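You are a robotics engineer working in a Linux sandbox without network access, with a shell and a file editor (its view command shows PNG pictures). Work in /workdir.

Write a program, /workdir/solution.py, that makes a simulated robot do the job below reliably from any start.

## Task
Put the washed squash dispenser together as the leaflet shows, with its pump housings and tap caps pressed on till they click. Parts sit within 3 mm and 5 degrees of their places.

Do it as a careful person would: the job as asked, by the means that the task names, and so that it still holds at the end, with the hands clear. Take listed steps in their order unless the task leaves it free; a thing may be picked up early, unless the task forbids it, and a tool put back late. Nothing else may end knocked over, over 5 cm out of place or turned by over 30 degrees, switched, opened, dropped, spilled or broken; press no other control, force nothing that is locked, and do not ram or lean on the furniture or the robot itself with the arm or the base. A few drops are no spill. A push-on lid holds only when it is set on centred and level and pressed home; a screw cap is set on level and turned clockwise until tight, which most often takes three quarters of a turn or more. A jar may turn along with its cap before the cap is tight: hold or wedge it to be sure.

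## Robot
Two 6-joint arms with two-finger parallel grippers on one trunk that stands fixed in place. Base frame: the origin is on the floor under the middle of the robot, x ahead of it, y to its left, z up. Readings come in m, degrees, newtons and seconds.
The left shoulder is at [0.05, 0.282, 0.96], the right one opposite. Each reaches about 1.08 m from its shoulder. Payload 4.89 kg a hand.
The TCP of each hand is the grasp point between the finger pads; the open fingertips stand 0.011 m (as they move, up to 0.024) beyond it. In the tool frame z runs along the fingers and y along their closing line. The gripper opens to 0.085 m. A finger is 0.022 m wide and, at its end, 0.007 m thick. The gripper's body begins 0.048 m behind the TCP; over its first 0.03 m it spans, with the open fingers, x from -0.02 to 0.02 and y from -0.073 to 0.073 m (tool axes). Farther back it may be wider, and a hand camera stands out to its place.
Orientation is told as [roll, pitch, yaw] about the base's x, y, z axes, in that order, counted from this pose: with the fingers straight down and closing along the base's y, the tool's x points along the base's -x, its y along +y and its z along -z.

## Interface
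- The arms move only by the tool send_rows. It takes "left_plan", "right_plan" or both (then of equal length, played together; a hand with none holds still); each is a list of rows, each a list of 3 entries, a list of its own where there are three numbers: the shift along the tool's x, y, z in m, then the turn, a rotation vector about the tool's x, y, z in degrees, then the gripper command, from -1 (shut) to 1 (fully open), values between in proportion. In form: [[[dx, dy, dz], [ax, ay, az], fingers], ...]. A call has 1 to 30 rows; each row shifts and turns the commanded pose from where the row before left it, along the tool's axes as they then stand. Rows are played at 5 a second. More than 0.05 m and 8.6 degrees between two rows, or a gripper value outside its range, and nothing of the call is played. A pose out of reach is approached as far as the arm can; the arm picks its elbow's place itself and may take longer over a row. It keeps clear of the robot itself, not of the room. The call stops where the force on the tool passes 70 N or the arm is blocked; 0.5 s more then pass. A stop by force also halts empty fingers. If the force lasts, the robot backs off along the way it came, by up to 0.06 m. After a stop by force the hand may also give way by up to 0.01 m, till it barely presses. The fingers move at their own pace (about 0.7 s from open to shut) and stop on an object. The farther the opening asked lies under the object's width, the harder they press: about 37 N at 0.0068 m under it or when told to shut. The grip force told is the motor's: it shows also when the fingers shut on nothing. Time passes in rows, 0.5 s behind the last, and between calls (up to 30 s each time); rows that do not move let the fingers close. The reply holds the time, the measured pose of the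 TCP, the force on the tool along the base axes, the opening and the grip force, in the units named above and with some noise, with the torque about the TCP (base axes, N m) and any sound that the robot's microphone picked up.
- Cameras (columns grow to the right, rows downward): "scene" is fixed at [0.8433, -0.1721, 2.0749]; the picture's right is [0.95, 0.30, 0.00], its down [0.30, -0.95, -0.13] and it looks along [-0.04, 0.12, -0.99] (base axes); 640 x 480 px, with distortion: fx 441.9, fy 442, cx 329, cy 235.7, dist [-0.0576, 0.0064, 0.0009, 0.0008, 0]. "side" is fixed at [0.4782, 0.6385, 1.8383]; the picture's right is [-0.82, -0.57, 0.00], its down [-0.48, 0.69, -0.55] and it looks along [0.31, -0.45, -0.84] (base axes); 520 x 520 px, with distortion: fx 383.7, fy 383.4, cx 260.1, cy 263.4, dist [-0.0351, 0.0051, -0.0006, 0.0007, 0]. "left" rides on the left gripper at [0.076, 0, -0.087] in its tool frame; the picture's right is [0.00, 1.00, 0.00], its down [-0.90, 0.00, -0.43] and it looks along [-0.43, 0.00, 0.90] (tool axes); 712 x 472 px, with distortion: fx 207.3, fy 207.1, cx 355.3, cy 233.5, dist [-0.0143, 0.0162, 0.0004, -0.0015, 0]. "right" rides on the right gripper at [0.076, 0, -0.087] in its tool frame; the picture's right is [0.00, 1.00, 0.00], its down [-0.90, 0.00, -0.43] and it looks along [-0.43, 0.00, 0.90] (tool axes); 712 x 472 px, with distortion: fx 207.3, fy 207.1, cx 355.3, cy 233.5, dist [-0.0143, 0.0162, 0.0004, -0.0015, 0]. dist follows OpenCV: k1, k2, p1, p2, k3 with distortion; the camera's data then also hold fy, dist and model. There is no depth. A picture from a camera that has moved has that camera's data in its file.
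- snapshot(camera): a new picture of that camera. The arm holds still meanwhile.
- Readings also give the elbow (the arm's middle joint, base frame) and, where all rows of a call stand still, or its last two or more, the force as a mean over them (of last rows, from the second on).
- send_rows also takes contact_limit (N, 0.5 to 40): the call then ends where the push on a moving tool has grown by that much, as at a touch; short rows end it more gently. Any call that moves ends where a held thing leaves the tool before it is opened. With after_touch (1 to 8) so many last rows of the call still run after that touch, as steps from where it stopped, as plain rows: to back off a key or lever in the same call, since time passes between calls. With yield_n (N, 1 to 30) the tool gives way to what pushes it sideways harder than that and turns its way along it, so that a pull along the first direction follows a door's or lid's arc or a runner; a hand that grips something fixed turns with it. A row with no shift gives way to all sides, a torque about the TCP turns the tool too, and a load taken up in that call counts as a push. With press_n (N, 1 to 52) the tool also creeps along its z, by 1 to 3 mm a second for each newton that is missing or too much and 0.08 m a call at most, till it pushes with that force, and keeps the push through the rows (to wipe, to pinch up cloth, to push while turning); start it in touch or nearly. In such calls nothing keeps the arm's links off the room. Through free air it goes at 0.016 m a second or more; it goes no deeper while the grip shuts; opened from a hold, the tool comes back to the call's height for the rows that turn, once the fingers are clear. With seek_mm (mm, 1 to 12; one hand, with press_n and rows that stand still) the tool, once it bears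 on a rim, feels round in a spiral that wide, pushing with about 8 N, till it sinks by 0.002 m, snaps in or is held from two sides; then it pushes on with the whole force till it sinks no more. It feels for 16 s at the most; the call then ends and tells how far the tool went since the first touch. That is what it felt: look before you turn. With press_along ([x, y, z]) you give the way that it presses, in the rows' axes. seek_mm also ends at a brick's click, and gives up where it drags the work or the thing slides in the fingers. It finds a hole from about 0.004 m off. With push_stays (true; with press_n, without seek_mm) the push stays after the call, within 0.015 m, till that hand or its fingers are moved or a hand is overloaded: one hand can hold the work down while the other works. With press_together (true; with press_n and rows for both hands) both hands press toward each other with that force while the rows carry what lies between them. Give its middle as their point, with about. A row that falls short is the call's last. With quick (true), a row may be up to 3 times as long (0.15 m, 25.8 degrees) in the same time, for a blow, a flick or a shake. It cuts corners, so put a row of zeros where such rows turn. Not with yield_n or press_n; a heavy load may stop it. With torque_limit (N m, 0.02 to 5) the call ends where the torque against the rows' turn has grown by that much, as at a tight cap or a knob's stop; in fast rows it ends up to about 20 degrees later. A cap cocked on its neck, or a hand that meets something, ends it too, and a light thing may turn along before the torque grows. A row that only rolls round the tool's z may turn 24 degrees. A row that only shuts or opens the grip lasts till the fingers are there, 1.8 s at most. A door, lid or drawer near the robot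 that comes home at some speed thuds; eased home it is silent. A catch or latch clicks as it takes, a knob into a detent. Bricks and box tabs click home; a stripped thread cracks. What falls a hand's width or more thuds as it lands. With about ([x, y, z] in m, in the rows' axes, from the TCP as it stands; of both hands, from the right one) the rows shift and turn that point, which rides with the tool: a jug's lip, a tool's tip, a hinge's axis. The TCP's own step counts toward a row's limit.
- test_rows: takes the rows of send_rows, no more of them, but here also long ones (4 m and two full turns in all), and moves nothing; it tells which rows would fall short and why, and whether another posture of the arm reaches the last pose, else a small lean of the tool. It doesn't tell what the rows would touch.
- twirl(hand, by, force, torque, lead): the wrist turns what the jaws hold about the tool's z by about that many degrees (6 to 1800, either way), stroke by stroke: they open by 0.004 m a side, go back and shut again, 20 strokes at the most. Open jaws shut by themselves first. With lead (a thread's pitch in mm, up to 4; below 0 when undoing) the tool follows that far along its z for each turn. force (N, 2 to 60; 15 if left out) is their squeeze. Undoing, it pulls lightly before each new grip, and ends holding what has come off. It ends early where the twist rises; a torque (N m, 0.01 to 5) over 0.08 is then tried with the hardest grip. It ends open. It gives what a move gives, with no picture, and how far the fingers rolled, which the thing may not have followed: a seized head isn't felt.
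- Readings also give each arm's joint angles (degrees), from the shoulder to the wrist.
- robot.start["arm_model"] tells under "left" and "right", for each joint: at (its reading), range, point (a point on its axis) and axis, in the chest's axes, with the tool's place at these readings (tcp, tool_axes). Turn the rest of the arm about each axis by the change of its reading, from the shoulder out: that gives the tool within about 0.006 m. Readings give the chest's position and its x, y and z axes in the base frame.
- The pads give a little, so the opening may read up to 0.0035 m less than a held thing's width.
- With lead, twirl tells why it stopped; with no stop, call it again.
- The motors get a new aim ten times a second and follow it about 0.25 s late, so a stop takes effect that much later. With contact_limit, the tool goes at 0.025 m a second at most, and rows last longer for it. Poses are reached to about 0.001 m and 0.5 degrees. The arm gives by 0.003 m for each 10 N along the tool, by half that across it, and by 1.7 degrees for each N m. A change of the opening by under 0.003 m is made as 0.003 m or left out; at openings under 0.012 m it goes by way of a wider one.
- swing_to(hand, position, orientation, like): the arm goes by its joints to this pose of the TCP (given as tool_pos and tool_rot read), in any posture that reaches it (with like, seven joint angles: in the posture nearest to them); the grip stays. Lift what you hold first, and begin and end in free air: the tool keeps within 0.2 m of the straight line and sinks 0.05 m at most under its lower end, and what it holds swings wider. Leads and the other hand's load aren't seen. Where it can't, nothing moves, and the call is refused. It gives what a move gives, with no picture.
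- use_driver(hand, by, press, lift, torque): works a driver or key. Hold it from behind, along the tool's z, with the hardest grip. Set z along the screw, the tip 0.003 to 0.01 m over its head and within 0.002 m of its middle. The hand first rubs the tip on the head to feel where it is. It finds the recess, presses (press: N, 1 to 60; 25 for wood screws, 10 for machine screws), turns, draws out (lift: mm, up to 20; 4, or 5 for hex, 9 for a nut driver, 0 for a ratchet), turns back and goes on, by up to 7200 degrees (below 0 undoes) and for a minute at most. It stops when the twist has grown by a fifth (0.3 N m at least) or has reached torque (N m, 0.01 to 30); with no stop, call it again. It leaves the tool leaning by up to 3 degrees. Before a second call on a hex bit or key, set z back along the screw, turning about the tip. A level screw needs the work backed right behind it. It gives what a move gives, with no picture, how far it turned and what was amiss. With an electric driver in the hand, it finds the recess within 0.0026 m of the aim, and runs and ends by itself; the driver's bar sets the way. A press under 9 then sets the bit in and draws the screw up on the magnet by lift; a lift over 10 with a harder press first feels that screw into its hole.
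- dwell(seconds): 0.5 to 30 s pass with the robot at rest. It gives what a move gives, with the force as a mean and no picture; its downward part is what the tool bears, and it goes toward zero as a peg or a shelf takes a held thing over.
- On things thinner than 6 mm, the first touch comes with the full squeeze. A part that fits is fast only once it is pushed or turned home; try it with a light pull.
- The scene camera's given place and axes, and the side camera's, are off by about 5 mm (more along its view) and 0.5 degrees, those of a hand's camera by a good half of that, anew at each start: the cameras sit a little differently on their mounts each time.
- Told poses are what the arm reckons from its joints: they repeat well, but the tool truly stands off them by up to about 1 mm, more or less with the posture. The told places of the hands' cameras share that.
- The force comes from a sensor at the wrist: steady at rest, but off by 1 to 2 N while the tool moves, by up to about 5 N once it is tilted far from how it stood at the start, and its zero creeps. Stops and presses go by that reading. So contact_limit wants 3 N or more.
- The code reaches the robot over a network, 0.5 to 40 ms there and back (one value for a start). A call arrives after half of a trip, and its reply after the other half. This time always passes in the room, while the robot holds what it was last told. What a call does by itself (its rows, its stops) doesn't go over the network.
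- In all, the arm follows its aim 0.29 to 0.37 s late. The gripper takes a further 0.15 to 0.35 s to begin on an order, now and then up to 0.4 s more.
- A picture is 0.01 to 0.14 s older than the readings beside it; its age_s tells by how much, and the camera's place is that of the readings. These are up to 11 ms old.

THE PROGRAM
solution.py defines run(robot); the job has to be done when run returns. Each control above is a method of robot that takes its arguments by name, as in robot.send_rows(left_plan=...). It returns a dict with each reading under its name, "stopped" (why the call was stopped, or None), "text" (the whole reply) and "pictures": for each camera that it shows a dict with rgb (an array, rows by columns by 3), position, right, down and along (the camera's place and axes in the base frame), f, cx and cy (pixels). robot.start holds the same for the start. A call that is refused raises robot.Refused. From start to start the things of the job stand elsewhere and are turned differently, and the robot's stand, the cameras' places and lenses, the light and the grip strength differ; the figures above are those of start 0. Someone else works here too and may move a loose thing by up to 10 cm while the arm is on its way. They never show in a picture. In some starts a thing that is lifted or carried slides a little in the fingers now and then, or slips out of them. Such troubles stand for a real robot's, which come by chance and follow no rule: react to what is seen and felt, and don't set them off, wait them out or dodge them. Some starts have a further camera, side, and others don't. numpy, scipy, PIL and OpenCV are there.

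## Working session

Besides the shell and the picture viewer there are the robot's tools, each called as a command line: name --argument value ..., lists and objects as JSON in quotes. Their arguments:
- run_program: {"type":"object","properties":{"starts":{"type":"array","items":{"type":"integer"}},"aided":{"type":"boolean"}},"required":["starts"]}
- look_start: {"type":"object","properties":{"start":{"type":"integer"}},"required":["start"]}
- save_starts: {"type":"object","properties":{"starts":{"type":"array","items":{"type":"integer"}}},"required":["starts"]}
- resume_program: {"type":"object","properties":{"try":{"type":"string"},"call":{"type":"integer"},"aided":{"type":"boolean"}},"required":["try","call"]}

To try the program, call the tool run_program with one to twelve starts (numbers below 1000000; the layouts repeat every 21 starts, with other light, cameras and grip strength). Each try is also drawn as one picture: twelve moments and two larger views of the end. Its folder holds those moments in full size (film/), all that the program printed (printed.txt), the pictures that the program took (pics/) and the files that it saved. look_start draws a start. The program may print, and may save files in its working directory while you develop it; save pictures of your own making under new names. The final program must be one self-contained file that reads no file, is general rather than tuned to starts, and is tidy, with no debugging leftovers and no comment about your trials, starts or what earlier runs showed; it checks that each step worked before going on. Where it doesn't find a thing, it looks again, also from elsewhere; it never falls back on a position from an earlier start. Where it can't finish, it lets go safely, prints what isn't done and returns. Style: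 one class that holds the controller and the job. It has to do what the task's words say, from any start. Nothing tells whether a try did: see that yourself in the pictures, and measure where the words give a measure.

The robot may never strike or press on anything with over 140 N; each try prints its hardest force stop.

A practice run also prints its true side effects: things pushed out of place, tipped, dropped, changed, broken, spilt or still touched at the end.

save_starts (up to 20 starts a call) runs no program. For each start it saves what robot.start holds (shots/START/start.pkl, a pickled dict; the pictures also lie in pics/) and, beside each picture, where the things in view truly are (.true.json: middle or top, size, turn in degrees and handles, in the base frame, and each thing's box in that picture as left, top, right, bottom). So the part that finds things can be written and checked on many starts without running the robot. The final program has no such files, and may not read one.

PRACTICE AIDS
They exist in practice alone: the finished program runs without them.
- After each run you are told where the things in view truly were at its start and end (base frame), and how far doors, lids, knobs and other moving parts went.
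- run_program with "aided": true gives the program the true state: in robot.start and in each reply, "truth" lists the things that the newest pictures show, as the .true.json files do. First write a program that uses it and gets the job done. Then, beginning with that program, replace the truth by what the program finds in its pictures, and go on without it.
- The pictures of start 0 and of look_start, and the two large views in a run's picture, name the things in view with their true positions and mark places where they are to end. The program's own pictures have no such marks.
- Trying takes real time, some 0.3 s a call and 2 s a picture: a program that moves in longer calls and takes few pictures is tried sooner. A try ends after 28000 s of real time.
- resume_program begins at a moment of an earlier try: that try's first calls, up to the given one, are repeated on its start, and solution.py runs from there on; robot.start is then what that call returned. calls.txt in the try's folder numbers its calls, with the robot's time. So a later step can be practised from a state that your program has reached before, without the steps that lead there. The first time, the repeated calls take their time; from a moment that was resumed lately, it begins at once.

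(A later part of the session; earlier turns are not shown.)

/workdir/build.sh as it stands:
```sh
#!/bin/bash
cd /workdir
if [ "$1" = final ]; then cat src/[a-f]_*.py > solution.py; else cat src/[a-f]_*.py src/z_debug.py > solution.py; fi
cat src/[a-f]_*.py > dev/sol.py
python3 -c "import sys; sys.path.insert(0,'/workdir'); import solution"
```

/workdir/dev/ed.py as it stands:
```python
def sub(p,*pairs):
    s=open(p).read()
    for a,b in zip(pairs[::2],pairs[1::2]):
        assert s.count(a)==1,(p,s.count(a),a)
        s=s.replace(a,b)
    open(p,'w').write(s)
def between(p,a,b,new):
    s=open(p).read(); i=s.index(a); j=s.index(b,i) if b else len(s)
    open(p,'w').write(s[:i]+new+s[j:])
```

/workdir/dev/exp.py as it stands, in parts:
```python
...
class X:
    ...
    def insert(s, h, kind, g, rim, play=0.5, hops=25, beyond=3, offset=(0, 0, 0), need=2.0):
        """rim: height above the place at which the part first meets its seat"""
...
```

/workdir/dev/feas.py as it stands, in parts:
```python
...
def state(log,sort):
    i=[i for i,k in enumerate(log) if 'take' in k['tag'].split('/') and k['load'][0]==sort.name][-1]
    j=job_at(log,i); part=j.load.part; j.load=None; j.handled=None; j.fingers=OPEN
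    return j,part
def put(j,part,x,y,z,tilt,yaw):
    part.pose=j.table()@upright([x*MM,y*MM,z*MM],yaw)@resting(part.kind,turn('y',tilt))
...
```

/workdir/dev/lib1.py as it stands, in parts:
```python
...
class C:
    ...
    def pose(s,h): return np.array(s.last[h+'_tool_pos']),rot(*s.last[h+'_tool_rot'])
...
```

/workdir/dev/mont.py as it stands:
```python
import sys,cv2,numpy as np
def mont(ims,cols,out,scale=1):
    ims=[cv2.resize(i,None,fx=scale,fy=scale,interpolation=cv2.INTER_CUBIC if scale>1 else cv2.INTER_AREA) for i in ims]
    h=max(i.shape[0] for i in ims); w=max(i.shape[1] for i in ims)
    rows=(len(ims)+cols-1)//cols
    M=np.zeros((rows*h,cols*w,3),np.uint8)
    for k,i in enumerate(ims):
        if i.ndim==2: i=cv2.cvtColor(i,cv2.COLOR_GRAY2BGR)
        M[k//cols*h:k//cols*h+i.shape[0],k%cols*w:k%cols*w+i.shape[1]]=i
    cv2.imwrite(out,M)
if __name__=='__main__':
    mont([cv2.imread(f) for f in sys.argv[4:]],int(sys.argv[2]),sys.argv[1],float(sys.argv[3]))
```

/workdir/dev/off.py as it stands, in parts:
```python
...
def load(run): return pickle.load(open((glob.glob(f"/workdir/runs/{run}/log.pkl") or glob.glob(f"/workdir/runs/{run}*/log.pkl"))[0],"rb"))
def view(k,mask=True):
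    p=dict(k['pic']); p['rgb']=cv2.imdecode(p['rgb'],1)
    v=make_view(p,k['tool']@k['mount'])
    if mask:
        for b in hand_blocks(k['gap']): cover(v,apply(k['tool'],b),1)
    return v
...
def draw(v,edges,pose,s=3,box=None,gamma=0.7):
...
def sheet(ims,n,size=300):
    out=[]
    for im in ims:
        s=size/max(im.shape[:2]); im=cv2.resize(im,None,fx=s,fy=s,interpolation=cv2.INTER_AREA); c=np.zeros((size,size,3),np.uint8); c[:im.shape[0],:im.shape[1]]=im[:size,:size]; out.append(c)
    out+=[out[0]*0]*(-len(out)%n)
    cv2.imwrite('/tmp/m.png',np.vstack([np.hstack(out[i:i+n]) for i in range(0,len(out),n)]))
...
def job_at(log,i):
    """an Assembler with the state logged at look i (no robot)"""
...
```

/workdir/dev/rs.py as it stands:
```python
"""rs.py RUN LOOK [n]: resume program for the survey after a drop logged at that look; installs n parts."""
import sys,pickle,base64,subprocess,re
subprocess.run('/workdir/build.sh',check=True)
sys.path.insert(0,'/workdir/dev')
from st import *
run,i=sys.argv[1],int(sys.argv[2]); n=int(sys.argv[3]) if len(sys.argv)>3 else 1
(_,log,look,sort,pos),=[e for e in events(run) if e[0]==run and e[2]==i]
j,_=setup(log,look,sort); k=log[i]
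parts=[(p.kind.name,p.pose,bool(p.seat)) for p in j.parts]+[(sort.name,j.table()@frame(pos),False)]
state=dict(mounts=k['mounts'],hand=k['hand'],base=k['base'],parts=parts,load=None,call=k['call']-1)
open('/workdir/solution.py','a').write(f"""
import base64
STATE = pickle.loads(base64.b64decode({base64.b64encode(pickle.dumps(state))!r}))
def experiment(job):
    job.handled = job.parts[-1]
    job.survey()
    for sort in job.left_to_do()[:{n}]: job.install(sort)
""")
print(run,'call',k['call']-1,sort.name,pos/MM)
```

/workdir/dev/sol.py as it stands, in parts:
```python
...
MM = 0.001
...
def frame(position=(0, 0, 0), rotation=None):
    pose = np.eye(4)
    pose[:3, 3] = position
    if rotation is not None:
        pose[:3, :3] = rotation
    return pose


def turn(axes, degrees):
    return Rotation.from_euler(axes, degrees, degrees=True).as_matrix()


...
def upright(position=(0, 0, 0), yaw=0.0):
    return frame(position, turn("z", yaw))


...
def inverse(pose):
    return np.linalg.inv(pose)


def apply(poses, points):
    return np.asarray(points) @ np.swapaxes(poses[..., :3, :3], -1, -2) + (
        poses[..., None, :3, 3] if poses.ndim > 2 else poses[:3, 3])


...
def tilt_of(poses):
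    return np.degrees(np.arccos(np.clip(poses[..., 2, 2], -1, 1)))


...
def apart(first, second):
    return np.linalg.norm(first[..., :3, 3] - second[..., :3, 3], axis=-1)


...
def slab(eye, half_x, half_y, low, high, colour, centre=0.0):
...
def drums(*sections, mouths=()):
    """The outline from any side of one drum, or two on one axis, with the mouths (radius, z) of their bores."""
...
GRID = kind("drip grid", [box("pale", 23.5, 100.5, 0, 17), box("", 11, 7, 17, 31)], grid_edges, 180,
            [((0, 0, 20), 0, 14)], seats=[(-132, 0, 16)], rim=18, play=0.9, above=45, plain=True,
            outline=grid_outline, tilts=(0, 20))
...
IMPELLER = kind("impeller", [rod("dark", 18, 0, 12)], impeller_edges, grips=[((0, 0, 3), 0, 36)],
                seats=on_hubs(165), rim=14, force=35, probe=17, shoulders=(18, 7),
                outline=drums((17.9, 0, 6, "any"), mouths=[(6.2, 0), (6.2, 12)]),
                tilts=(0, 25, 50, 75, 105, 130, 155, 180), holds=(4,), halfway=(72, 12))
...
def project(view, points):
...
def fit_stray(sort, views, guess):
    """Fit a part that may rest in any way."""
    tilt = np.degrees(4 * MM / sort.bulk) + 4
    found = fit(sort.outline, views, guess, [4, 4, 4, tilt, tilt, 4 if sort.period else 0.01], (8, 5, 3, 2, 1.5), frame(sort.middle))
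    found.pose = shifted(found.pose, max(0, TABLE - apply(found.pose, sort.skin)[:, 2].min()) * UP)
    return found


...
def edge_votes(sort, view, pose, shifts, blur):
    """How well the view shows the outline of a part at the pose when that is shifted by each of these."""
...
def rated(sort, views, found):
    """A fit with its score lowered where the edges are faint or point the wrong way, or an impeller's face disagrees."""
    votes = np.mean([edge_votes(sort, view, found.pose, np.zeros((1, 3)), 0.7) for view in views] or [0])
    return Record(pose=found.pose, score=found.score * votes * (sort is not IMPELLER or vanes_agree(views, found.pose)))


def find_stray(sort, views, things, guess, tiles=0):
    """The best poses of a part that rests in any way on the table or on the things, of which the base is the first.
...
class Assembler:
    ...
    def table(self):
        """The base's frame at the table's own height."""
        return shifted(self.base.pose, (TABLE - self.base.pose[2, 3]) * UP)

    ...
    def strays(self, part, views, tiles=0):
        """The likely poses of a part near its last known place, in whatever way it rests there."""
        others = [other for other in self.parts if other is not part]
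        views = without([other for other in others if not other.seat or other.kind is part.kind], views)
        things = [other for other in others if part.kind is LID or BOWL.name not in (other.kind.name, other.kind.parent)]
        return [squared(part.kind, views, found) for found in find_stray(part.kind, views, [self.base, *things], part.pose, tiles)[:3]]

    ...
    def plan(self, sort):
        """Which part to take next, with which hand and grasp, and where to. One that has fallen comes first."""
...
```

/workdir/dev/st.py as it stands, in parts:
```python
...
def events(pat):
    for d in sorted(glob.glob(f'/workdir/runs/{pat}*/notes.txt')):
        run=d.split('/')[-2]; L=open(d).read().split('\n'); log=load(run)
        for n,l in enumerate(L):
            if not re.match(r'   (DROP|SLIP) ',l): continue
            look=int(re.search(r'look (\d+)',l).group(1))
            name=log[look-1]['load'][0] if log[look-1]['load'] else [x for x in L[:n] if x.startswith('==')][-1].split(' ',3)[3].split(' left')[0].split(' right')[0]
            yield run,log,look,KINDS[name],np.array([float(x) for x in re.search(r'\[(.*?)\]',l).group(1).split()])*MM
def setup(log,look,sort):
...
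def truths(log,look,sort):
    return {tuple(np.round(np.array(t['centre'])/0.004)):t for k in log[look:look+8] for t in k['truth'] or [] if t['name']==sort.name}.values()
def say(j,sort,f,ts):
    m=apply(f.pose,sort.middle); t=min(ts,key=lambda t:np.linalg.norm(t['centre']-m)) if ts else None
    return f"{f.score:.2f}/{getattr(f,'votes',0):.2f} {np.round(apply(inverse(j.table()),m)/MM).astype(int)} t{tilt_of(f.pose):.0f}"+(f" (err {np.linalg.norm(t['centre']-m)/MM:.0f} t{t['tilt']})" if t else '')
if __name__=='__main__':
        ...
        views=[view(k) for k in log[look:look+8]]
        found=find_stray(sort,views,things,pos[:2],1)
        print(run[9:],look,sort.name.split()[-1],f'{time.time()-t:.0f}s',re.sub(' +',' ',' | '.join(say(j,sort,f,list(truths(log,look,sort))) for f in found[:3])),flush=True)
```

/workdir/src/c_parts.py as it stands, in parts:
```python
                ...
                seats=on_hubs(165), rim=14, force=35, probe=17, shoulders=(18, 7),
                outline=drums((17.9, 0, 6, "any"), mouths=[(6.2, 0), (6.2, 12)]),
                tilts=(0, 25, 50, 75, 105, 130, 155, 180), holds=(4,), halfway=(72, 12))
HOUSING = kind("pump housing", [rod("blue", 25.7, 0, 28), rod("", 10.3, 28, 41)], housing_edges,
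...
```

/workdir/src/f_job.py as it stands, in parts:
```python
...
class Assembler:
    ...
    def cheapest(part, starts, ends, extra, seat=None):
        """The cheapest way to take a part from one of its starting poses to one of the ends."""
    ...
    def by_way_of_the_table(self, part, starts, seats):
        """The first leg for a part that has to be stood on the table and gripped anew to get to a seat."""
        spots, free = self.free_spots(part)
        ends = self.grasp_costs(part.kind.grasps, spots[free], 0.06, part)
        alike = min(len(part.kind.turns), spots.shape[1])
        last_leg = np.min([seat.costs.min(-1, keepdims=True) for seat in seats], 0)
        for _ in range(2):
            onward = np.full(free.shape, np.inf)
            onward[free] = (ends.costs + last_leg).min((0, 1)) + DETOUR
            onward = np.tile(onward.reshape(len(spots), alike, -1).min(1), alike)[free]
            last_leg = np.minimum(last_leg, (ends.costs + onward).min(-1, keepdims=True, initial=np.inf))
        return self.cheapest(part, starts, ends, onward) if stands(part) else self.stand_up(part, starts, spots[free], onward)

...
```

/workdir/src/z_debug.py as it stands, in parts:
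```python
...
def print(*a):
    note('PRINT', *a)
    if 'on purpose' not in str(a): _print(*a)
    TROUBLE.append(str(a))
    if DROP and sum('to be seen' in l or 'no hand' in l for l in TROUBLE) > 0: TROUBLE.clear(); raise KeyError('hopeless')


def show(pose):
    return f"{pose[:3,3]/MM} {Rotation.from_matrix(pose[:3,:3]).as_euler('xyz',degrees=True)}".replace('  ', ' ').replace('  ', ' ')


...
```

```bash
cd /workdir && python3 - <<'EOF'
import sys; sys.path.insert(0,'/workdir/dev')
from ed import *
sub('/workdir/src/f_job.py','''        return self.cheapest(part, starts, ends, onward) if stands''','''        onward += 4 * apart(spots[free], part.pose) ** 2
        return self.cheapest(part, starts, ends, onward) if stands''')
EOF
python3 dev/rs.py 027_start25 66; grep -h "SLIP" -A1 runs/027*/notes.txt | grep -v "^--" | cut -c1-150 | grep -v TEXT | head -30; grep -c "slipped" runs/02[46]*/notes.txt | tr '\n' ' '
```

```text
027_start25 call 311 impeller [-114.6 -179.5  140. ]
   SLIP [-171.2 -221.9 77.9] [-180. -40. 133.2] look 227 move rise
PRINT trying again: the tap piston slipped out of the fingers
   SLIP [-151.3 -74. 164.8] [-179.7 -40. 50.5] look 75 take install
PRINT trying again: the bowl seal slipped out of the fingers
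   SLIP [-235.5 -63.8 81.2] [-179.9 -39.8 -59.9] look 84 move rise
PRINT trying again: the bowl seal slipped out of the fingers
   SLIP [-86.6 230.7 320. ] [-179.7 -40.1 -89.6] look 197 take install
PRINT trying again: the dispenser bowl slipped out of the fingers
   SLIP [ -39.2 -102.2 225.8] [-179.7 -40. 49.6] look 108 swing line_up
PRINT trying again: the bowl seal slipped out of the fingers
   SLIP [-188.6 -173.8 112.8] [180. -40.4 -33.3] look 325 take install
PRINT trying again: the tap piston slipped out of the fingers
   SLIP [ -2.7 -264.2 221.9] [179.8 -40.4 90.1] look 423 take install
PRINT trying again: the bowl lid slipped out of the fingers
   SLIP [-220.2 -93.4 78.5] [179.9 -39.9 91.4] look 196 move rise
PRINT trying again: the tap piston slipped out of the fingers
   SLIP [-185.7 -3.9 202.2] [179.9 -39.8 -9.7] look 238 take install
PRINT trying again: the tap cap slipped out of the fingers
   SLIP [ -0.2 -378.4 90.7] [ 179.9 -31.8 -178.5] look 271 move rise
PRINT trying again: the bowl lid slipped out of the fingers
   SLIP [ -7.9 -345.2 75.9] [ 179.5 -40.4 -119.5] look 297 swing set_down
PRINT trying again: the bowl lid slipped out of the fingers
runs/024_start10/notes.txt:2 runs/024_start11/notes.txt:0 runs/024_start12/notes.txt:0 runs/024_start13/notes.txt:0 runs/024_start15/notes.txt:1 runs/024_start16/notes.txt:0 runs/024_start17/notes.txt:0 runs/024_start18/notes.txt:0 runs/024_start6/notes.txt:0 runs/024_start7/notes.txt:0 runs/024_start8/notes.txt:0 runs/024_start9/notes.txt:1 runs/026_start10/notes.txt:1 runs/026_start11/notes.txt:0 runs/026_start13/notes.txt:0 runs/026_start14/notes.txt:0 runs/026_start15/notes.txt:2 runs/026_start18/notes.txt:2 runs/026_start19/notes.txt:2 runs/026_start2/notes.txt:1 runs/026_start3/notes.txt:3 runs/026_start4/notes.txt:1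 runs/026_start7/notes.txt:3 runs/026_start9/notes.txt:1 
```

resume_program --try "027_start25" --call 311 --aided true

```text
start 25: the program ran to its end; ended at 1143 s after 245 calls; force stops 0; side effects: none; picture: runs/029_start25/film.png
truly, at the start (base frame, m): drip pan middle [0.667, -0.008, 0.751], turned -86.0 degrees; drip grid middle [0.643, 0.322, 0.755], turned 98.0 degrees; bowl seal middle [0.699, 0.485, 0.745], turned 154.0 degrees; pump bush middle [0.612, -0.199, 0.747], turned 33.0 degrees; impeller middle [0.738, -0.27, 0.746], turned -83.0 degrees; spray tube middle [0.669, -0.394, 0.777], turned -85.0 degrees; dispenser bowl middle [0.936, 0.272, 0.808], turned -99.0 degrees; tap piston middle [0.979, -0.43, 0.762], turned -172.0 degrees; bowl lid middle [0.896, 0.448, 0.755], turned -170.0 degrees; bowl seal middle [0.774, 0.304, 0.745], turned -95.0 degrees; pump bush middle [0.618, -0.351, 0.747], turned 76.0 degrees; impeller middle [0.728, -0.341, 0.746], turned -89.0 degrees; spray tube middle [0.673, -0.444, 0.777], turned -85.0 degrees; dispenser bowl middle [0.913, -0.275, 0.808], turned 67.0 degrees; tap piston middle [0.776, -0.4, 0.762], turned -174.0 degrees; bowl lid middle [0.833, -0.485, 0.755], turned 93.0 degrees
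truly, at the end (base frame, m): drip pan middle [0.768, 0.0, 0.763], turned -90.0 degrees; drip grid middle [0.768, 0.0, 0.771], turned -90.0 degrees; bowl seal middle [0.9, -0.064, 0.88], turned -79.0 degrees; pump bush middle [0.9, -0.063, 0.912], turned 44.0 degrees; impeller middle [0.9, 0.063, 0.911], turned -47.0 degrees; spray tube middle [0.669, -0.394, 0.777], turned -85.0 degrees; dispenser bowl middle [0.936, 0.272, 0.808], turned -99.0 degrees; tap piston middle [0.979, -0.43, 0.762], turned -172.0 degrees; bowl lid middle [0.896, 0.448, 0.755], turned -170.0 degrees; bowl seal middle [0.9, 0.063, 0.88], turned -124.0 degrees; pump bush middle [0.9, 0.063, 0.912], turned 115.0 degrees; impeller middle [0.728, -0.341, 0.746], turned -89.0 degrees; spray tube middle [0.673, -0.444, 0.777], turned -85.0 degrees; dispenser bowl middle [0.728, 0.35, 0.808], turned 90.0 degrees; tap piston middle [0.776, -0.4, 0.762], turned -174.0 degrees; bowl lid middle [0.833, -0.485, 0.755], turned 93.0 degrees
L L L L L L L impe 488s
```

```bash
cd /workdir && grep -v "   find\|   look [0-9]* $\|   route" runs/029_start25/notes.txt | cut -c1-190 | head -70
```

```text
   TILTED 0 ['bowl seal [900. -64. 880.] tilt 180 yaw -79.0', 'impeller [ 782. -150.  746.] tilt 180 yaw 115.0']
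   examine impeller [-116.5 -150.1 0.7] [0. 0. 0.] look 8
   strays impeller 0 2s 0.38 [-117.6 -150.5    5.6] t180
   examined True [-117.6 -150.5 11.6] [ 180.  0. -112.1] tilt 180 truth-est [-1.   0.2  0.4] tilt 180
== #335 t=638 impeller right cost 1.5 lean 40 w3 from [ 825.1 -247.2  879.8] roll 109 to [634.1 341.1 880.7] roll 135 SETDOWN 3.1s
   fit look_before 0.82/169 d [2. 0.2 0.2] [0. 0. 0.1]
== #338 t=656 impeller right cost 1.0 lean 40 w3 from [ 823.1 -246.7  880. ] roll 109 to [634.1 341.1 880.7] roll 135 SETDOWN 3.2s
   grip 2.8 36.5N
   look 12 truth-est [ 1. -1. -2.] tilt 1 yaw -0
   fit fitted 0.77/132 d [ 0.7 -0.3 -0.3] [ 0.1 -0.3 0.2]
   lower #347 touch  F [0.4 0.2 0.7]
   examine dispenser bowl [-220. 350. 0.] [ 0. 0. 180.] look 13
   strays dispenser bowl 0 3s 0.79 [-196.5  350.3   67.4] t0
   examined True [-217.5 350.4 -0.1] [ -0. -0. 179.8] tilt 0 truth-est [22.9 -0.7  0.6] tilt 0
== #357 t=701 impeller right cost 26.4 lean 55 w36 from [ 783.9 -164.   763.9] roll 73 to [669.9 -50.7 778.4] roll 100 SETDOWN 1.7s
   examine impeller [-117.6 -150.5 11.6] [ 180.  0. -112.1] look 16
   strays impeller 0 2s 0.42 [-117.6 -150.2    5.7] t180
   examined True [-117.6 -150.2 11.7] [ 180. -0. -113.5] tilt 180 truth-est [-0.9 -0.1  0.3] tilt 180
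== #364 t=720 impeller right cost 26.4 lean 55 w36 from [ 784.3 -163.6  764. ] roll 70 to [669.9 -50.7 778.4] roll 100 SETDOWN 1.7s
   grip 36.0 40.3N
   look 19 truth-est [  0.   0. -12.] tilt 180 yaw 0
   TILTED 19 ['bowl seal [900. -64. 880.] tilt 180 yaw -79.0', 'impeller [ 783. -150.  796.] tilt 180 yaw 115.0']
   fit fitted 0.50/16 d [ 1.2 -0. -0. ] [-0. 0. -0.]
   lower #373 free  F [0.3 0.9 0.4]
   examine impeller [-222.9 -65.1 29.1] [ 0. 72. -60.] look 20
   strays impeller 0 2s 0.64 [-215.4 -108.9    5.4] t180
   examined True [-215.4 -108.9 11.4] [-180. -0. 114.6] tilt 180 None
== #383 t=770 impeller left cost 24.2 lean 55 w36 from [ 671.5 -109.4  763.7] roll 150 to [741.4 579.1 778.4] roll 108 SETDOWN 1.7s
   examine impeller [-215.4 -108.9 11.4] [-180. -0. 114.6] look 23
   strays impeller 0 2s 0.60 [-215.4 -109.1    5.7] t180
   examined True [-215.4 -109.1 11.7] [ 180. -0. -131.8] tilt 180 None
== #389 t=780 impeller left cost 24.1 lean 55 w36 from [ 671.5 -109.1  764. ] roll 152 to [741.4 579.1 778.4] roll 108 SETDOWN 1.7s
   grip 36.0 40.9N
   look 26 truth-est [ -0.  -0. -12.] tilt 180 yaw 0
   TILTED 26 ['bowl seal [900. -64. 880.] tilt 180 yaw -79.0', 'impeller [ 685. -109.  796.] tilt 180 yaw 94.0']
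   fit fitted 0.81/26 d [ 1. -0. 0.1] [-0. -0. 0.]
   lower #399 free  F [-0.4  0.1  0.1]
   examine impeller [-152.9 564.9 29.1] [ 0. 72. -60.] look 27
   TILTED 27 ['bowl seal [900. -64. 880.] tilt 180 yaw -79.0', 'impeller [757. 544. 746.] tilt 180 yaw -151.0']
   strays impeller 0 2s 0.68 [-144.   544.     5.4] t180
   examined True [-144. 544. 11.4] [-180. 0. 53.] tilt 180 truth-est [-1.1 -0.3  0.6] tilt 180
== #409 t=838 impeller left cost 24.2 lean 55 w36 from [754.7 557.7 763.6] roll -53 to [741.4 579.1 778.4] roll 108 SETDOWN 1.5s
   examine impeller [-144. 544. 11.4] [-180. 0. 53.] look 30
   strays impeller 0 2s 0.62 [-143.9  543.7    5.4] t180
   examined True [-143.9 543.7 11.4] [ 180. -0. -150.4] tilt 180 truth-est [-1.2 -0.   0.6] tilt 180
== #415 t=848 impeller left cost 24.2 lean 55 w36 from [745.3 548.7 763.7] roll -140 to [741.4 579.1 778.4] roll 108 SETDOWN 1.5s
   grip 35.7 40.5N
   look 33 truth-est [ -1.   0. -12.] tilt 180 yaw 0
   TILTED 33 ['bowl seal [900. -64. 880.] tilt 180 yaw -79.0', 'impeller [757. 544. 795.] tilt 180 yaw -151.0']
   fit fitted 0.97/31 d [ 0.5 -0. 0.2] [-0. -0.1 0. ]
   lower #424 free  F [ 0.5  0.5 -0.6]
   examine impeller [-152.9 564.9 29.1] [ 0. 72. -60.] look 34
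   TILTED 34 ['bowl seal [900. -64. 880.] tilt 180 yaw -79.0', 'impeller [767. 538. 746.] tilt 180 yaw -11.0']
   strays impeller 0 2s 0.65 [-134.4  538.2    5.5] t180
   examined True [-134.4 538.2 11.5] [ 180. -0. -118.1] tilt 180 truth-est [-0.7 -0.5  0.5] tilt 180
== #434 t=893 impeller left cost 24.2 lean 55 w36 from [755.6 545.  763.8] roll -129 to [741.4 579.1 778.4] roll 108 SETDOWN 1.6s
   examine impeller [-134.4 538.2 11.5] [ 180. -0. -118.1] look 37
   strays impeller 0 2s 0.58 [-134.4  538.1    5.6] t180
   examined True [-134.4 538.1 11.6] [ 180. -0. -133.3] tilt 180 truth-est [-0.7 -0.4  0.4] tilt 180
== #440 t=903 impeller left cost 24.2 lean 55 w36 from [755.7 545.2 763.8] roll -128 to [741.4 579.1 778.4] roll 108 SETDOWN 1.5s
   grip 36.0 40.5N
   look 40 truth-est [ -0.  -1. -12.] tilt 180 yaw 0
   TILTED 40 ['bowl seal [900. -64. 880.] tilt 180 yaw -79.0', 'impeller [767. 538. 796.] tilt 180 yaw -11.0']
   fit fitted 0.97/31 d [ 0.2 -0. 0.2] [-0. -0.1 0. ]
   lower #449 free  F [-0.2 -0.2  0.2]
   examine impeller [-152.9 564.9 29.1] [ 0. 72. -60.] look 41
   TILTED 41 ['bowl seal [900. -64. 880.] tilt 180 yaw -79.0', 'impeller [752. 558. 757.] tilt 90 yaw -149.0']
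   strays impeller 0 2s 0.53 [-151.7  562.5   17.6] t90
   examined True [-148.6 557.3 17.6] [ 35.1 90. 156.6] tilt 90 truth-est [ 1.6 -4.8 -0.6] tilt 90
== #459 t=948 impeller left cost 19.7 lean 40 w36 from [746.9 568.6 776.4] roll -83 to [681.9 561.  790.9] roll -86 SETDOWN 2.7s
```

```bash
cd /workdir && grep -v "   find\|   look [0-9]* $\|   route" runs/029_start25/notes.txt | cut -c1-190 | sed -n 70,100p; python3 - <<'EOF'
import sys; sys.path.insert(0,'/workdir/dev')
from feas import *
log=load('026_start2')
for hw in ((90,3),(90,1),(60,12),(64,6),(55,14)):
    IMPELLER.halfway=hw
    for tilt in (180,90):
        res=[]
        for yaw in (0,50,90) if tilt==90 else (0,):
            j,part=state(log,IMPELLER); put(j,part,-230,200,0,tilt,yaw)
            try:
                way=j.plan(IMPELLER); a,b=way.start@way.grasp.tool,way.end@way.grasp.tool
                res.append(f"{way.cost:.0f}:{180-tilt_of(a):.0f}>{180-tilt_of(b):.0f} w{way.grasp.width/MM:.0f} endtilt {tilt_of(way.end):.0f}")
            except RuntimeError: res.append('FAIL')
        print(hw,tilt,res)
EOF
```

```text
== #459 t=948 impeller left cost 19.7 lean 40 w36 from [746.9 568.6 776.4] roll -83 to [681.9 561.  790.9] roll -86 SETDOWN 2.7s
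   examine impeller [-148.6 557.3 17.6] [ 35.1 90. 156.6] look 44
   strays impeller 0 2s 0.55 [-151.7  562.7   17.6] t90
   examined True [-148.6 557.6 17.6] [ 34.8 90. 156.4] tilt 90 truth-est [ 1.5 -5.  -0.5] tilt 90
== #465 t=959 impeller left cost 19.7 lean 40 w36 from [747.  568.8 776.3] roll -83 to [681.9 561.  790.9] roll -86 SETDOWN 2.8s
   grip 36.0 40.8N
   look 47 truth-est [ -0.   0. -24.] tilt 90 yaw 0
   TILTED 47 ['bowl seal [900. -64. 880.] tilt 180 yaw -79.0', 'impeller [753. 558. 807.] tilt 90 yaw -149.0']
   fit fitted 0.52/16 d [-0. -0. -1.7] [ 0. -0.1 0. ]
   lower #473 free  F [ 0.5 -0.2 -0.1]
   examine impeller [-217.1 555.1 29.1] [ 0. 72. 120.] look 48
   TILTED 48 ['bowl seal [900. -64. 880.] tilt 180 yaw -79.0', 'impeller [694. 538. 746.] tilt 180 yaw 136.0']
   strays impeller 0 2s 0.63 [-207.   537.3    5.6] t180
   examined True [-207. 537.3 11.6] [180. 0. -89.3] tilt 180 truth-est [-1.1  0.2  0.4] tilt 180
== #482 t=992 impeller left cost 24.2 lean 55 w36 from [682.6 543.6 763.8] roll -128 to [741.4 579.1 778.4] roll 108 SETDOWN 1.5s
   examine impeller [-207. 537.3 11.6] [180. 0. -89.3] look 51
   strays impeller 0 2s 0.62 [-207.   537.4    5.5] t180
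   examined True [-207. 537.4 11.5] [180. 0. -72.9] tilt 180 truth-est [-1.2  0.1  0.5] tilt 180
== #488 t=1002 impeller left cost 24.2 lean 55 w36 from [690.7 550.9 763.7] roll -54 to [741.4 579.1 778.4] roll 108 SETDOWN 1.5s
   grip 35.3 39.9N
   look 54 truth-est [ -0.   0. -12.] tilt 180 yaw 0
   TILTED 54 ['bowl seal [900. -64. 880.] tilt 180 yaw -79.0', 'impeller [695. 538. 796.] tilt 180 yaw 137.0']
   fit fitted 0.97/31 d [ 0.9 -0. 0.2] [ 0. -0.1 -0. ]
   lower #497 free  F [0.3 0.1 0.5]
   examine impeller [-152.9 564.9 29.1] [ 0. 72. -60.] look 55
   TILTED 55 ['bowl seal [900. -64. 880.] tilt 180 yaw -79.0', 'impeller [762. 564. 757.] tilt 90 yaw 53.0']
   strays impeller 0 2s 0.53 [-139.   563.6   17.8] t90
   examined True [-143.8 567.2 17.8] [-165.3 90. 157.4] tilt 90 truth-est [-1.2  0.1 -0.8] tilt 90
== #507 t=1047 impeller left cost 20.1 lean 40 w36 from [768.5 559.8 776.6] roll 42 to [680.3   0.2 790.9] roll 122 SETDOWN 2.8s
   examine impeller [-143.8 567.2 17.8] [-165.3 90. 157.4] look 58
   strays impeller 0 2s 0.45 [-139.3  563.6   17.7] t90
(90, 3) 180 ['1:40>40 w52 endtilt 0']
(90, 3) 90 ['FAIL', 'FAIL', 'FAIL']
(90, 1) 180 ['1:40>40 w52 endtilt 0']
(90, 1) 90 ['FAIL', 'FAIL', 'FAIL']
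(60, 12) 180 ['21:48>72 w36 endtilt 60']
(60, 12) 90 ['19:32>2 w36 endtilt 60', '19:40>10 w36 endtilt 60', '18:40>10 w36 endtilt 60']
(64, 6) 180 ['1:40>40 w52 endtilt 0']
(64, 6) 90 ['19:32>6 w36 endtilt 64', '19:40>14 w36 endtilt 64', '19:40>14 w36 endtilt 64']
(55, 14) 180 ['22:48>77 w36 endtilt 55']
(55, 14) 90 ['19:32>3 w36 endtilt 55', '18:40>5 w36 endtilt 55', '18:40>5 w36 endtilt 55']
```

```bash
cd /workdir && python3 - <<'EOF'
import sys; sys.path.insert(0,'/workdir/dev')
from feas import *
for run in ('026_start2','026_start14'):
  log=load(run)
  for hw in ((55,10),(50,12),(50,16),(45,14),(45,18),(40,20),(30,25),(20,30)):
    IMPELLER.halfway=hw; res=[]
    for tilt,yaw,y in ((180,0,200),(180,0,-60),(90,0,200),(90,90,200),(90,200,200)):
            j,part=state(log,IMPELLER); put(j,part,-230,y,0,tilt,yaw)
            j.parts=[p for p in j.parts if p.seat or p is part or apart(p.pose,part.pose)>0.15]
            try:
                way=j.plan(IMPELLER); a,b=way.start@way.grasp.tool,way.end@way.grasp.tool
                res.append(f"{way.cost:.0f}:{180-tilt_of(a):.0f}>{180-tilt_of(b):.0f} t{tilt_of(way.end):.0f}")
            except RuntimeError: res.append('FAIL')
    print(hw,res)
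EOF
```

```text
(55, 10) ['22:48>77 t55', '22:48>77 t55', '19:32>3 t55', '18:40>5 t55', '19:40>5 t55']
(50, 12) ['22:55>75 t50', '22:55>75 t50', '19:32>8 t50', '18:40>0 t50', '18:40>0 t50']
(50, 16) ['22:55>75 t50', '22:55>75 t50', '19:32>8 t50', '18:40>0 t50', '18:40>0 t50']
(45, 14) ['FAIL', 'FAIL', '18:32>13 t45', '18:40>5 t45', '18:40>5 t45']
(45, 18) ['FAIL', 'FAIL', '18:32>13 t45', '18:40>5 t45', '18:40>5 t45']
(40, 20) ['FAIL', 'FAIL', '18:32>18 t40', '18:40>10 t40', '18:40>10 t40']
(30, 25) ['FAIL', 'FAIL', '18:32>28 t30', '18:40>20 t30', '18:40>20 t30']
(20, 30) ['FAIL', 'FAIL', '18:32>38 t20', '18:40>30 t20', '18:40>30 t20']
(55, 10) ['22:55>70 t55', '22:55>70 t55', '18:40>5 t55', '18:40>5 t55', '18:40>5 t55']
(50, 12) ['23:55>75 t50', '23:55>75 t50', '18:40>0 t50', '18:40>0 t50', '18:40>0 t50']
(50, 16) ['23:55>75 t50', '23:55>75 t50', '18:40>0 t50', '18:40>0 t50', '18:40>0 t50']
(45, 14) ['FAIL', '2:40>40 t0', '18:40>5 t45', '18:40>5 t45', '18:40>5 t45']
(45, 18) ['FAIL', '2:40>40 t0', '18:40>5 t45', '18:40>5 t45', '18:40>5 t45']
(40, 20) ['FAIL', '2:40>40 t0', '18:40>10 t40', '18:40>10 t40', '18:40>10 t40']
(30, 25) ['FAIL', '2:40>40 t0', '18:40>20 t30', '18:40>20 t30', '18:40>20 t30']
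(20, 30) ['FAIL', '2:40>40 t0', '18:40>30 t20', '18:40>30 t20', '18:40>30 t20']
```

```bash
cd /workdir && sed -i 's/halfway=(72, 12)/halfway=(50, 11)/' src/c_parts.py && ./build.sh && python3 - <<'EOF'
import sys; sys.path.insert(0,'/workdir/dev')
from off import *
log=load('029_start25'); ims=[]
for i in (8,9,10,27,28,29,41,42,43,55,56,57):
    k=log[i]; j=job_at(log,min(i+3,len(log)-1)); v=view(k)
    t=[t for t in k['truth'] if t['name']=='impeller' and t['tilt']>5][0]
    c=project(v,np.array(t['centre'])).astype(int)
    im=v.rgb[max(c[1]-32,0):c[1]+32,c[0]-32:c[0]+32,::-1]
    ims.append((255*(cv2.resize(im,None,fx=5,fy=5,interpolation=cv2.INTER_CUBIC)/255.)**0.6).astype(np.uint8))
sheet(ims,6,250)
EOF
```

```text
(no output)
```

View /tmp/m.png

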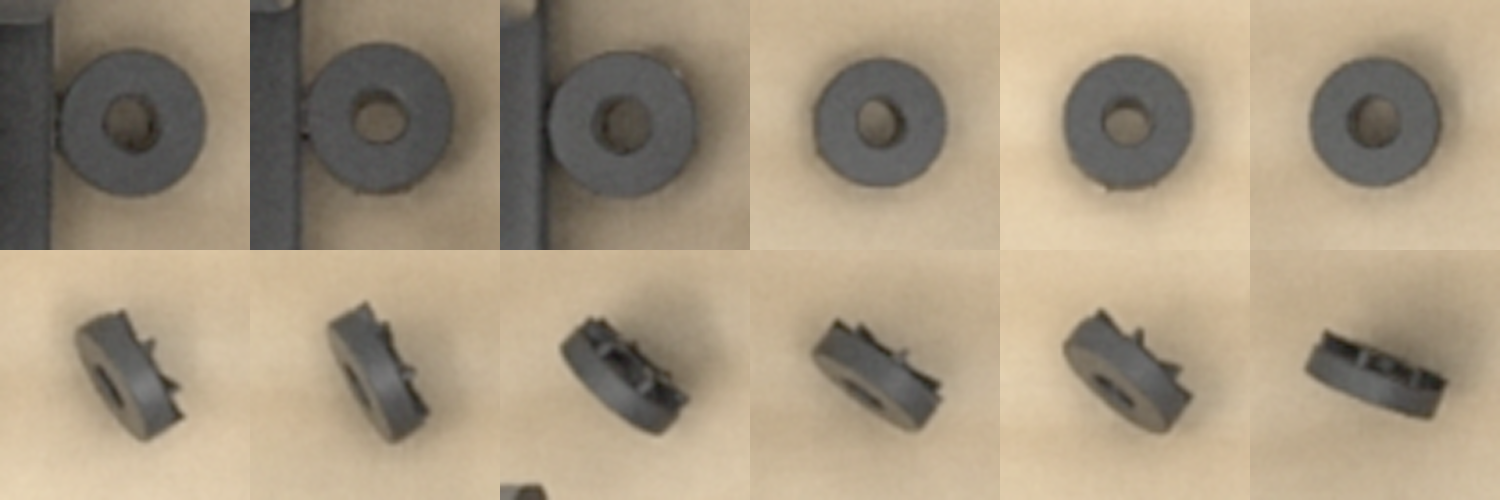

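```bash
cd /workdir && cat > /tmp/x2.py <<'EOF'
import sys; sys.path.insert(0,'/workdir/dev')
from off import *
log=load('029_start25'); cases=[]
L=open('/workdir/runs/029_start25/notes.txt').read().split('\n')
import re
for l in L:
    if l.startswith('   examine impeller'):
        i=int(l.split()[-1]); k=log[i+3] if i+3<len(log) else None
        p=min([p for n,p,s in k['parts'] if n=='impeller' and not s],key=lambda p:apart(p,log[i+1]['tool']))
        cases.append((i,[view(x) for x in log[i:i+3]],p))
cases=cases[::2]+cases[-1:]
print([(c[0],round(tilt_of(c[2]))) for c in cases])
for th,r0,r1 in ((6,6.2,6.2),(7,6.2,6.2),(7,6.8,6.2),(7,7.2,6.2),(7,6.8,None),(7,None,None),(7,6.8,7),(7,6.8,9)):
    IMPELLER.outline=drums((17.9,0,th,"any"),mouths=[m for m in [(r0,0),(r1,12)] if m[0]])
    print(th,r0,r1,' '.join(f"{rated(IMPELLER,v,fit_stray(IMPELLER,v,p)).score:.2f}" for i,v,p in cases))
EOF
python3 /tmp/x2.py
```

```text
[(8, 180), (20, 180), (27, 180), (34, 180), (41, 90), (48, 180), (55, 90), (62, 0), (62, 0)]
6 6.2 6.2 0.39 0.00 0.65 0.64 0.42 0.62 0.43 0.62 0.62
7 6.2 6.2 0.39 0.00 0.65 0.64 0.49 0.62 0.45 0.62 0.62
7 6.8 6.2 0.40 0.00 0.68 0.73 0.49 0.71 0.45 0.62 0.62
7 7.2 6.2 0.48 0.00 0.71 0.72 0.49 0.72 0.45 0.62 0.62
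7 6.8 None 0.40 0.00 0.68 0.73 0.49 0.71 0.45 0.93 0.93
7 None None 0.49 0.00 0.94 0.95 0.49 0.95 0.45 0.93 0.93
7 6.8 7 0.40 0.00 0.68 0.73 0.49 0.71 0.45 0.62 0.62
7 6.8 9 0.40 0.00 0.68 0.73 0.49 0.71 0.45 0.49 0.49
```

```bash
cd /workdir && cat >> /tmp/x2.py <<'EOF'
IMPELLER.outline=drums((17.9,0,7,"any"))
ims=[]
for i,vs,p in (cases[0],cases[4],cases[6]):
    f=fit_stray(IMPELLER,vs,p); print(i,f.score,[edge_votes(IMPELLER,v,f.pose,np.zeros((1,3)),0.7).round(2).tolist() for v in vs],show(f.pose))
    ims+=[draw(v,IMPELLER.outline,f.pose,6) for v in vs]
sheet(ims,5,300)
EOF
python3 /tmp/x2.py | tail -3
```

```text
8 0.8939393939393939 [[0.6], [0.59], [0.45]] [ 783.  -150.8  753.6] [ 179.4    5.4 -112.3]
41 0.7440476190476191 [[0.78], [0.74], [0.44]] [754.1 556.7 758.1] [ -0.1  86.7 121.5]
55 0.6726190476190477 [[0.75], [0.77], [0.47]] [758.4 567.3 759.3] [179.8  87.1 142.8]
```

View /tmp/m.png

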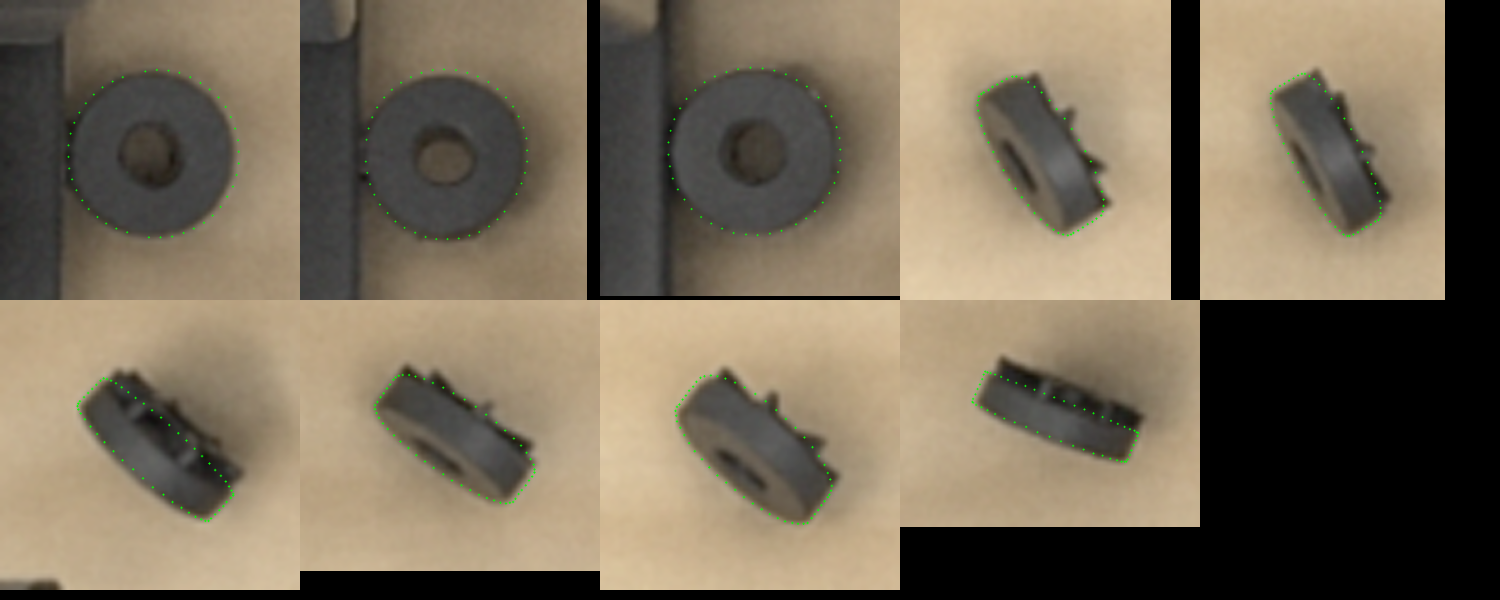

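```bash
cd /workdir && python3 - <<'EOF'
import sys; sys.path.insert(0,'/workdir/dev')
from ed import *
sub('/workdir/src/c_parts.py','drums((17.9, 0, 6, "any"), mouths=[(6.2, 0), (6.2, 12)])','drums((17.9, 0, 7, "any"))')
between('/workdir/dev/st.py',"        found=find_stray(",None,"""        found=j.strays(Record(kind=sort,pose=j.table()@frame(pos),seat=None),views,1)
        print(run[9:],look,sort.name.split()[-1],f'{time.time()-t:.0f}s',re.sub(' +',' ',' | '.join(say(j,sort,f,list(truths(log,look,sort))) for f in found[:3])),flush=True)
""")
sub('/workdir/dev/st.py',"""/{getattr(f,'votes',0):.2f}""","")
EOF
./build.sh; export OMP_NUM_THREADS=1 OPENBLAS_NUM_THREADS=1; python3 dev/st.py 31:108 36:48 23:73 35:67 36:170 35:91 39:103 36:204 > /tmp/a.txt & python3 dev/st.py 39:135 31:195 40:160 31:381 23:273 31:16 40:16 > /tmp/b.txt; wait; cat /tmp/a.txt /tmp/b.txt
```

```text
23 73 bush 5s 0.82 [ -94 -119 141] t2 (err 2 t0) | 0.39 [ -4 -140 11] t40 (err 161 t0) | 0.25 [-117 -43 41] t84 (err 128 t0)
31 108 seal 15s 0.90 [ -17 -110 142] t9 (err 2 t9) | 0.07 [-114 -58 56] t65 (err 140 t9) | 0.02 [-147 7 71] t59 (err 172 t0)
35 67 impeller 18s 0.24 [-140 0 42] t23 (err 168 t21) | 0.23 [-135 -86 51] t52 (err 136 t21) | 0.21 [-24 -73 184] t68 (err 41 t21)
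35 91 impeller 18s 0.60 [-105 -349 10] t1 (err 4 t180) | 0.01 [ -77 -432 18] t90 (err 89 t180) | 0.01 [-209 -302 18] t90 (err 114 t180)
36 48 seal 16s 0.82 [-147 143 14] t19 (err 1 t18) | 0.09 [-118 30 66] t66 (err 128 t18) | 0.02 [-175 84 52] t61 (err 76 t18)
36 170 impeller 17s 0.52 [ -86 -145 19] t60 (err 2 t61) | 0.42 [ 0 -64 179] t4 (err 2 t4) | 0.33 [-110 -62 139] t118 (err 117 t4)
36 204 housing 16s 0.78 [ -48 -113 159] t11 | 0.11 [-140 -42 60] t114 | 0.06 [ -4 -71 183] t27
39 103 impeller 16s 0.95 [-199 -167 6] t0 (err 0 t0) | 0.32 [-132 -84 47] t131 (err 114 t0) | 0.16 [ -22 -146 18] t90 (err 178 t0)
23 273 lid 6s 0.77 [-23 -95 284] t0 (err 1 t0) | 0.09 [-179 -92 226] t19 (err 167 t0) | 0.02 [ 25 -207 22] t6 (err 290 t0)
31 16 grid 14s 0.36 [-183 362 21] t14 (err 3 t13) | 0.16 [-110 332 27] t33 (err 80 t13) | 0.12 [-247 393 27] t33 (err 72 t13)
31 195 tube 8s 0.23 [-279 170 13] t77 (err 189 t0) | 0.19 [-120 -42 50] t85 (err 105 t0) | 0.19 [-279 103 13] t77 (err 160 t0)
31 381 cap 17s 0.91 [-242 -292 15] t180 | 0.04 [ -69 -139 152] t173 | -0.00 [-194 -256 16] t0
39 135 housing 18s 0.55 [-127 73 53] t2 | 0.06 [-46 101 166] t102 | 0.06 [-132 -45 50] t11
40 16 grid 13s 0.31 [-155 361 30] t22 (err 10 t3) | 0.17 [-201 395 25] t22 (err 58 t3) | 0.05 [-251 428 29] t23 (err 118 t3)
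40 160 tube 8s 0.69 [-46 -73 140] t90 (err 2 t90) | 0.26 [-151 -70 47] t75 (err 140 t90) | 0.10 [-136 -35 54] t60 (err 130 t90)
```

```bash
cd /workdir && cat dev/crop.py | head -30; cat > /tmp/x3.py <<'EOF'
import sys; sys.path.insert(0,'/workdir/dev')
from st import *
ims=[]
for run,log,look,sort,pos in events('027'):
    if (int(run[9:]),look) not in ((35,67),(31,195),(40,16)): continue
    j,things=setup(log,look,sort); ts=list(truths(log,look,sort)); t=min(ts,key=lambda t:np.hypot(*(apply(inverse(j.table()),t['centre'])-pos)[:2]))
    print(run,look,pos/MM,apply(inverse(j.table()),t['centre'])/MM,t['tilt'],t['yaw'])
    vs=sorted([view(k) for k in log[look:look+8]],key=lambda v:np.linalg.norm(v.pose[:3,3]-t['centre']))[:5]
    for v in vs:
        c=project(v,np.array(t['centre'])).astype(int); R=70 if sort is GRID else 36
        im=v.rgb[max(c[1]-R,0):c[1]+R,max(c[0]-R,0):c[0]+R,::-1]
        ims.append((255*(cv2.resize(im,None,fx=5,fy=5,interpolation=cv2.INTER_CUBIC)/255.)**0.6).astype(np.uint8))
sheet(ims,5,300)
EOF
python3 /tmp/x3.py
```

```text
"""crop.py RUN:LOOK:x,y,z ... : the three nearest of the eight views from that look on, cut out round a place in the base's frame (mm)"""
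import sys; sys.path.insert(0,'/workdir/dev')
from off import *
ims=[]
for a in sys.argv[1:]:
    run,i,p,*r=a.split(':'); log=load(run); i=int(i); R=float(r[0]) if r else 110
    P=apply(log[i]['base'],np.array([float(x) for x in p.split(',')])*MM); c=[]
    for j in range(i,min(i+8,len(log))):
        v=view(log[j]); px=project(v,P[None])
        if sample(v.free,px,cv2.INTER_NEAREST)[0]: c.append((np.linalg.norm(v.pose[:3,3]-P),j,v,px[0]))
    c=sorted(c,key=lambda x:x[0])[:4]
    for d,j,v,px in c:
        h=int(R*MM*207/d*1.1); im=cv2.getRectSubPix(v.rgb[:,:,::-1].copy(),(2*h,2*h),tuple(map(float,px)))
        im=(255*(cv2.resize(im,(280,280),interpolation=cv2.INTER_CUBIC)/255.)**0.7).astype(np.uint8)
        cv2.putText(im,f'{run[9:]} {j}',(3,16),0,0.55,(0,255,255),2); ims.append(im)
    ims+=[ims[0]*0]*(4-len(c))
sheet(ims,4,280)
027_start31 195 [-161.4   61.   131.9] [-134.5   61.5   66. ] 0 -36.0
027_start35 67 [-55.7 -82.8 185.5] [-37.5 -81.6 146. ] 21 9.0
027_start40 16 [-148.   365.6   51.5] [-157.   356.4   22. ] 3 -37.0
```

View /tmp/m.png

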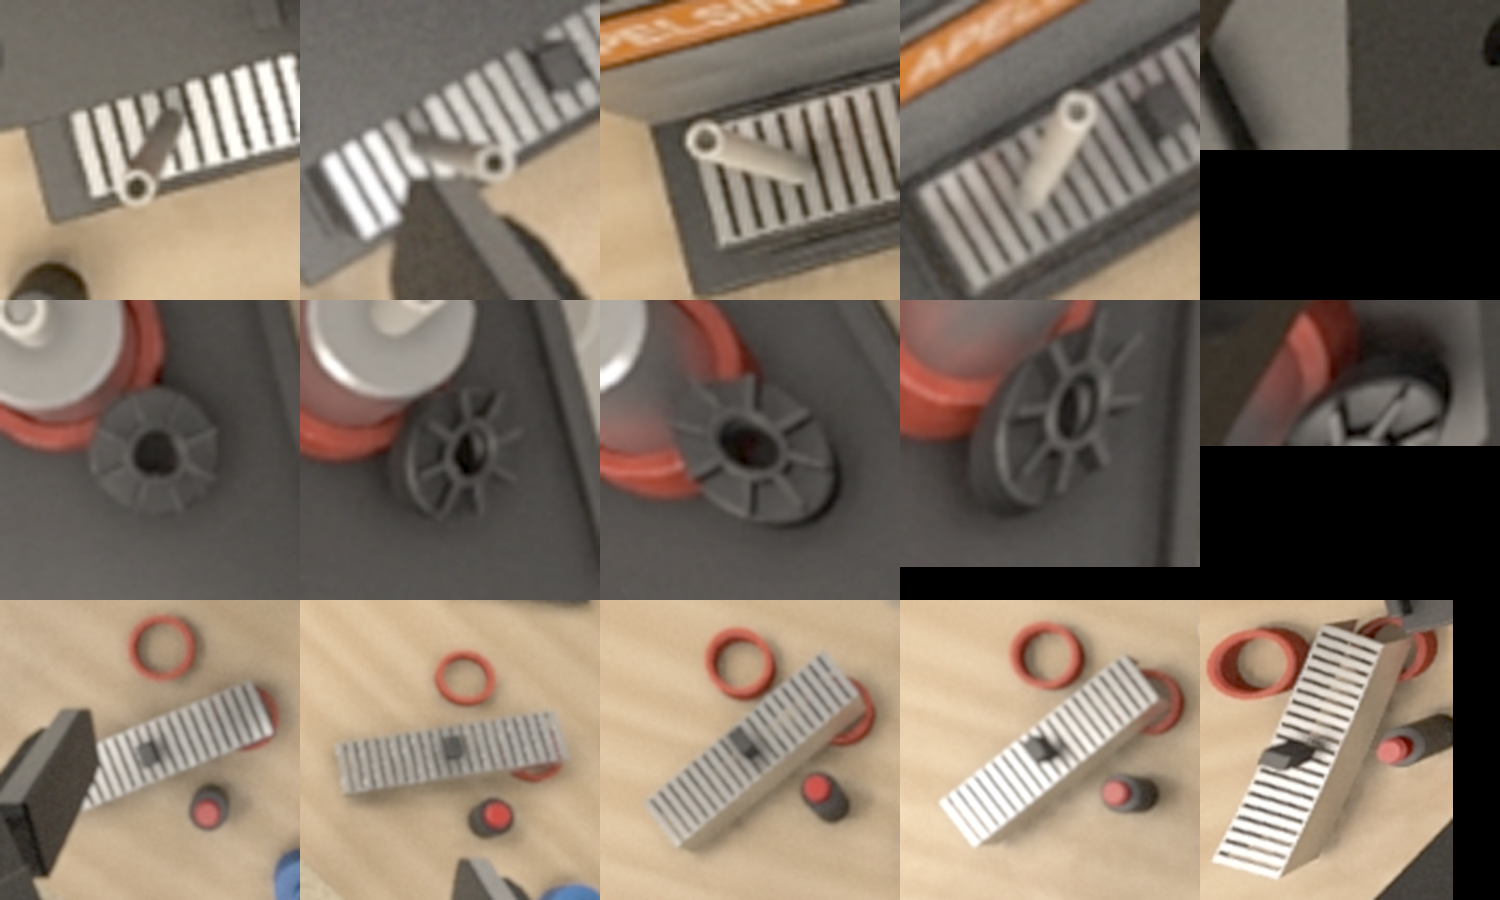

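```bash
cd /workdir && cat > /tmp/x4.py <<'EOF'
import sys; sys.path.insert(0,'/workdir/dev')
from st import *
import sol
ev=[e for e in events('027') if e[3] is GRID]
for name,o in (('top+handle',lambda eye: slab(eye,23.5,100.5,17,17,"steel")+slab(eye,11,7,17,31,"dark")),('top',lambda eye: slab(eye,23.5,100.5,17,17,"steel")),('white',lambda eye: slab(eye,23.5,100.5,17,17,"white")+slab(eye,11,7,31,31,"dark"))):
    GRID.outline=o; out=[]
    for run,log,look,sort,pos in ev:
        j,things=setup(log,look,sort); ts=list(truths(log,look,sort))
        if not ts: continue
        t=ts[0]; vs=[view(k) for k in log[look:look+8]]; vs=sorted(vs,key=lambda v:np.linalg.norm(v.pose[:3,3]-t['centre']))[:4]
        fs=[]
        for roll in (0,20,-20):
            g=upright(t['centre'],t['yaw']+90)@frame(rotation=turn('y',roll))@frame(-GRID.middle)
            fs.append(rated(GRID,vs,fit_stray(GRID,vs,g)))
        f=max(fs,key=lambda f:f.score)
        out.append(f"{f.score:.2f} t{tilt_of(f.pose):.0f}/{t['tilt']} e{np.linalg.norm(apply(f.pose,GRID.middle)-t['centre'])/MM:.0f}")
    print(name,' | '.join(out))
EOF
python3 /tmp/x4.py
```

```text
top+handle 0.58 t1/0 e2 | 0.57 t4/0 e3 | 0.69 t0/0 e1 | 0.32 t13/137 e6 | 0.66 t10/13 e1 | 0.64 t2/0 e2 | 0.63 t3/3 e1
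top 0.77 t1/0 e2 | 0.74 t4/0 e3 | 0.81 t2/0 e2 | 0.48 t13/137 e6 | 0.83 t10/13 e1 | 0.77 t3/0 e2 | 0.81 t3/3 e1
white 0.38 t2/0 e2 | 0.27 t6/0 e4 | 0.52 t2/0 e2 | 0.14 t13/137 e9 | 0.28 t8/13 e1 | 0.40 t4/0 e2 | 0.42 t4/3 e1
```

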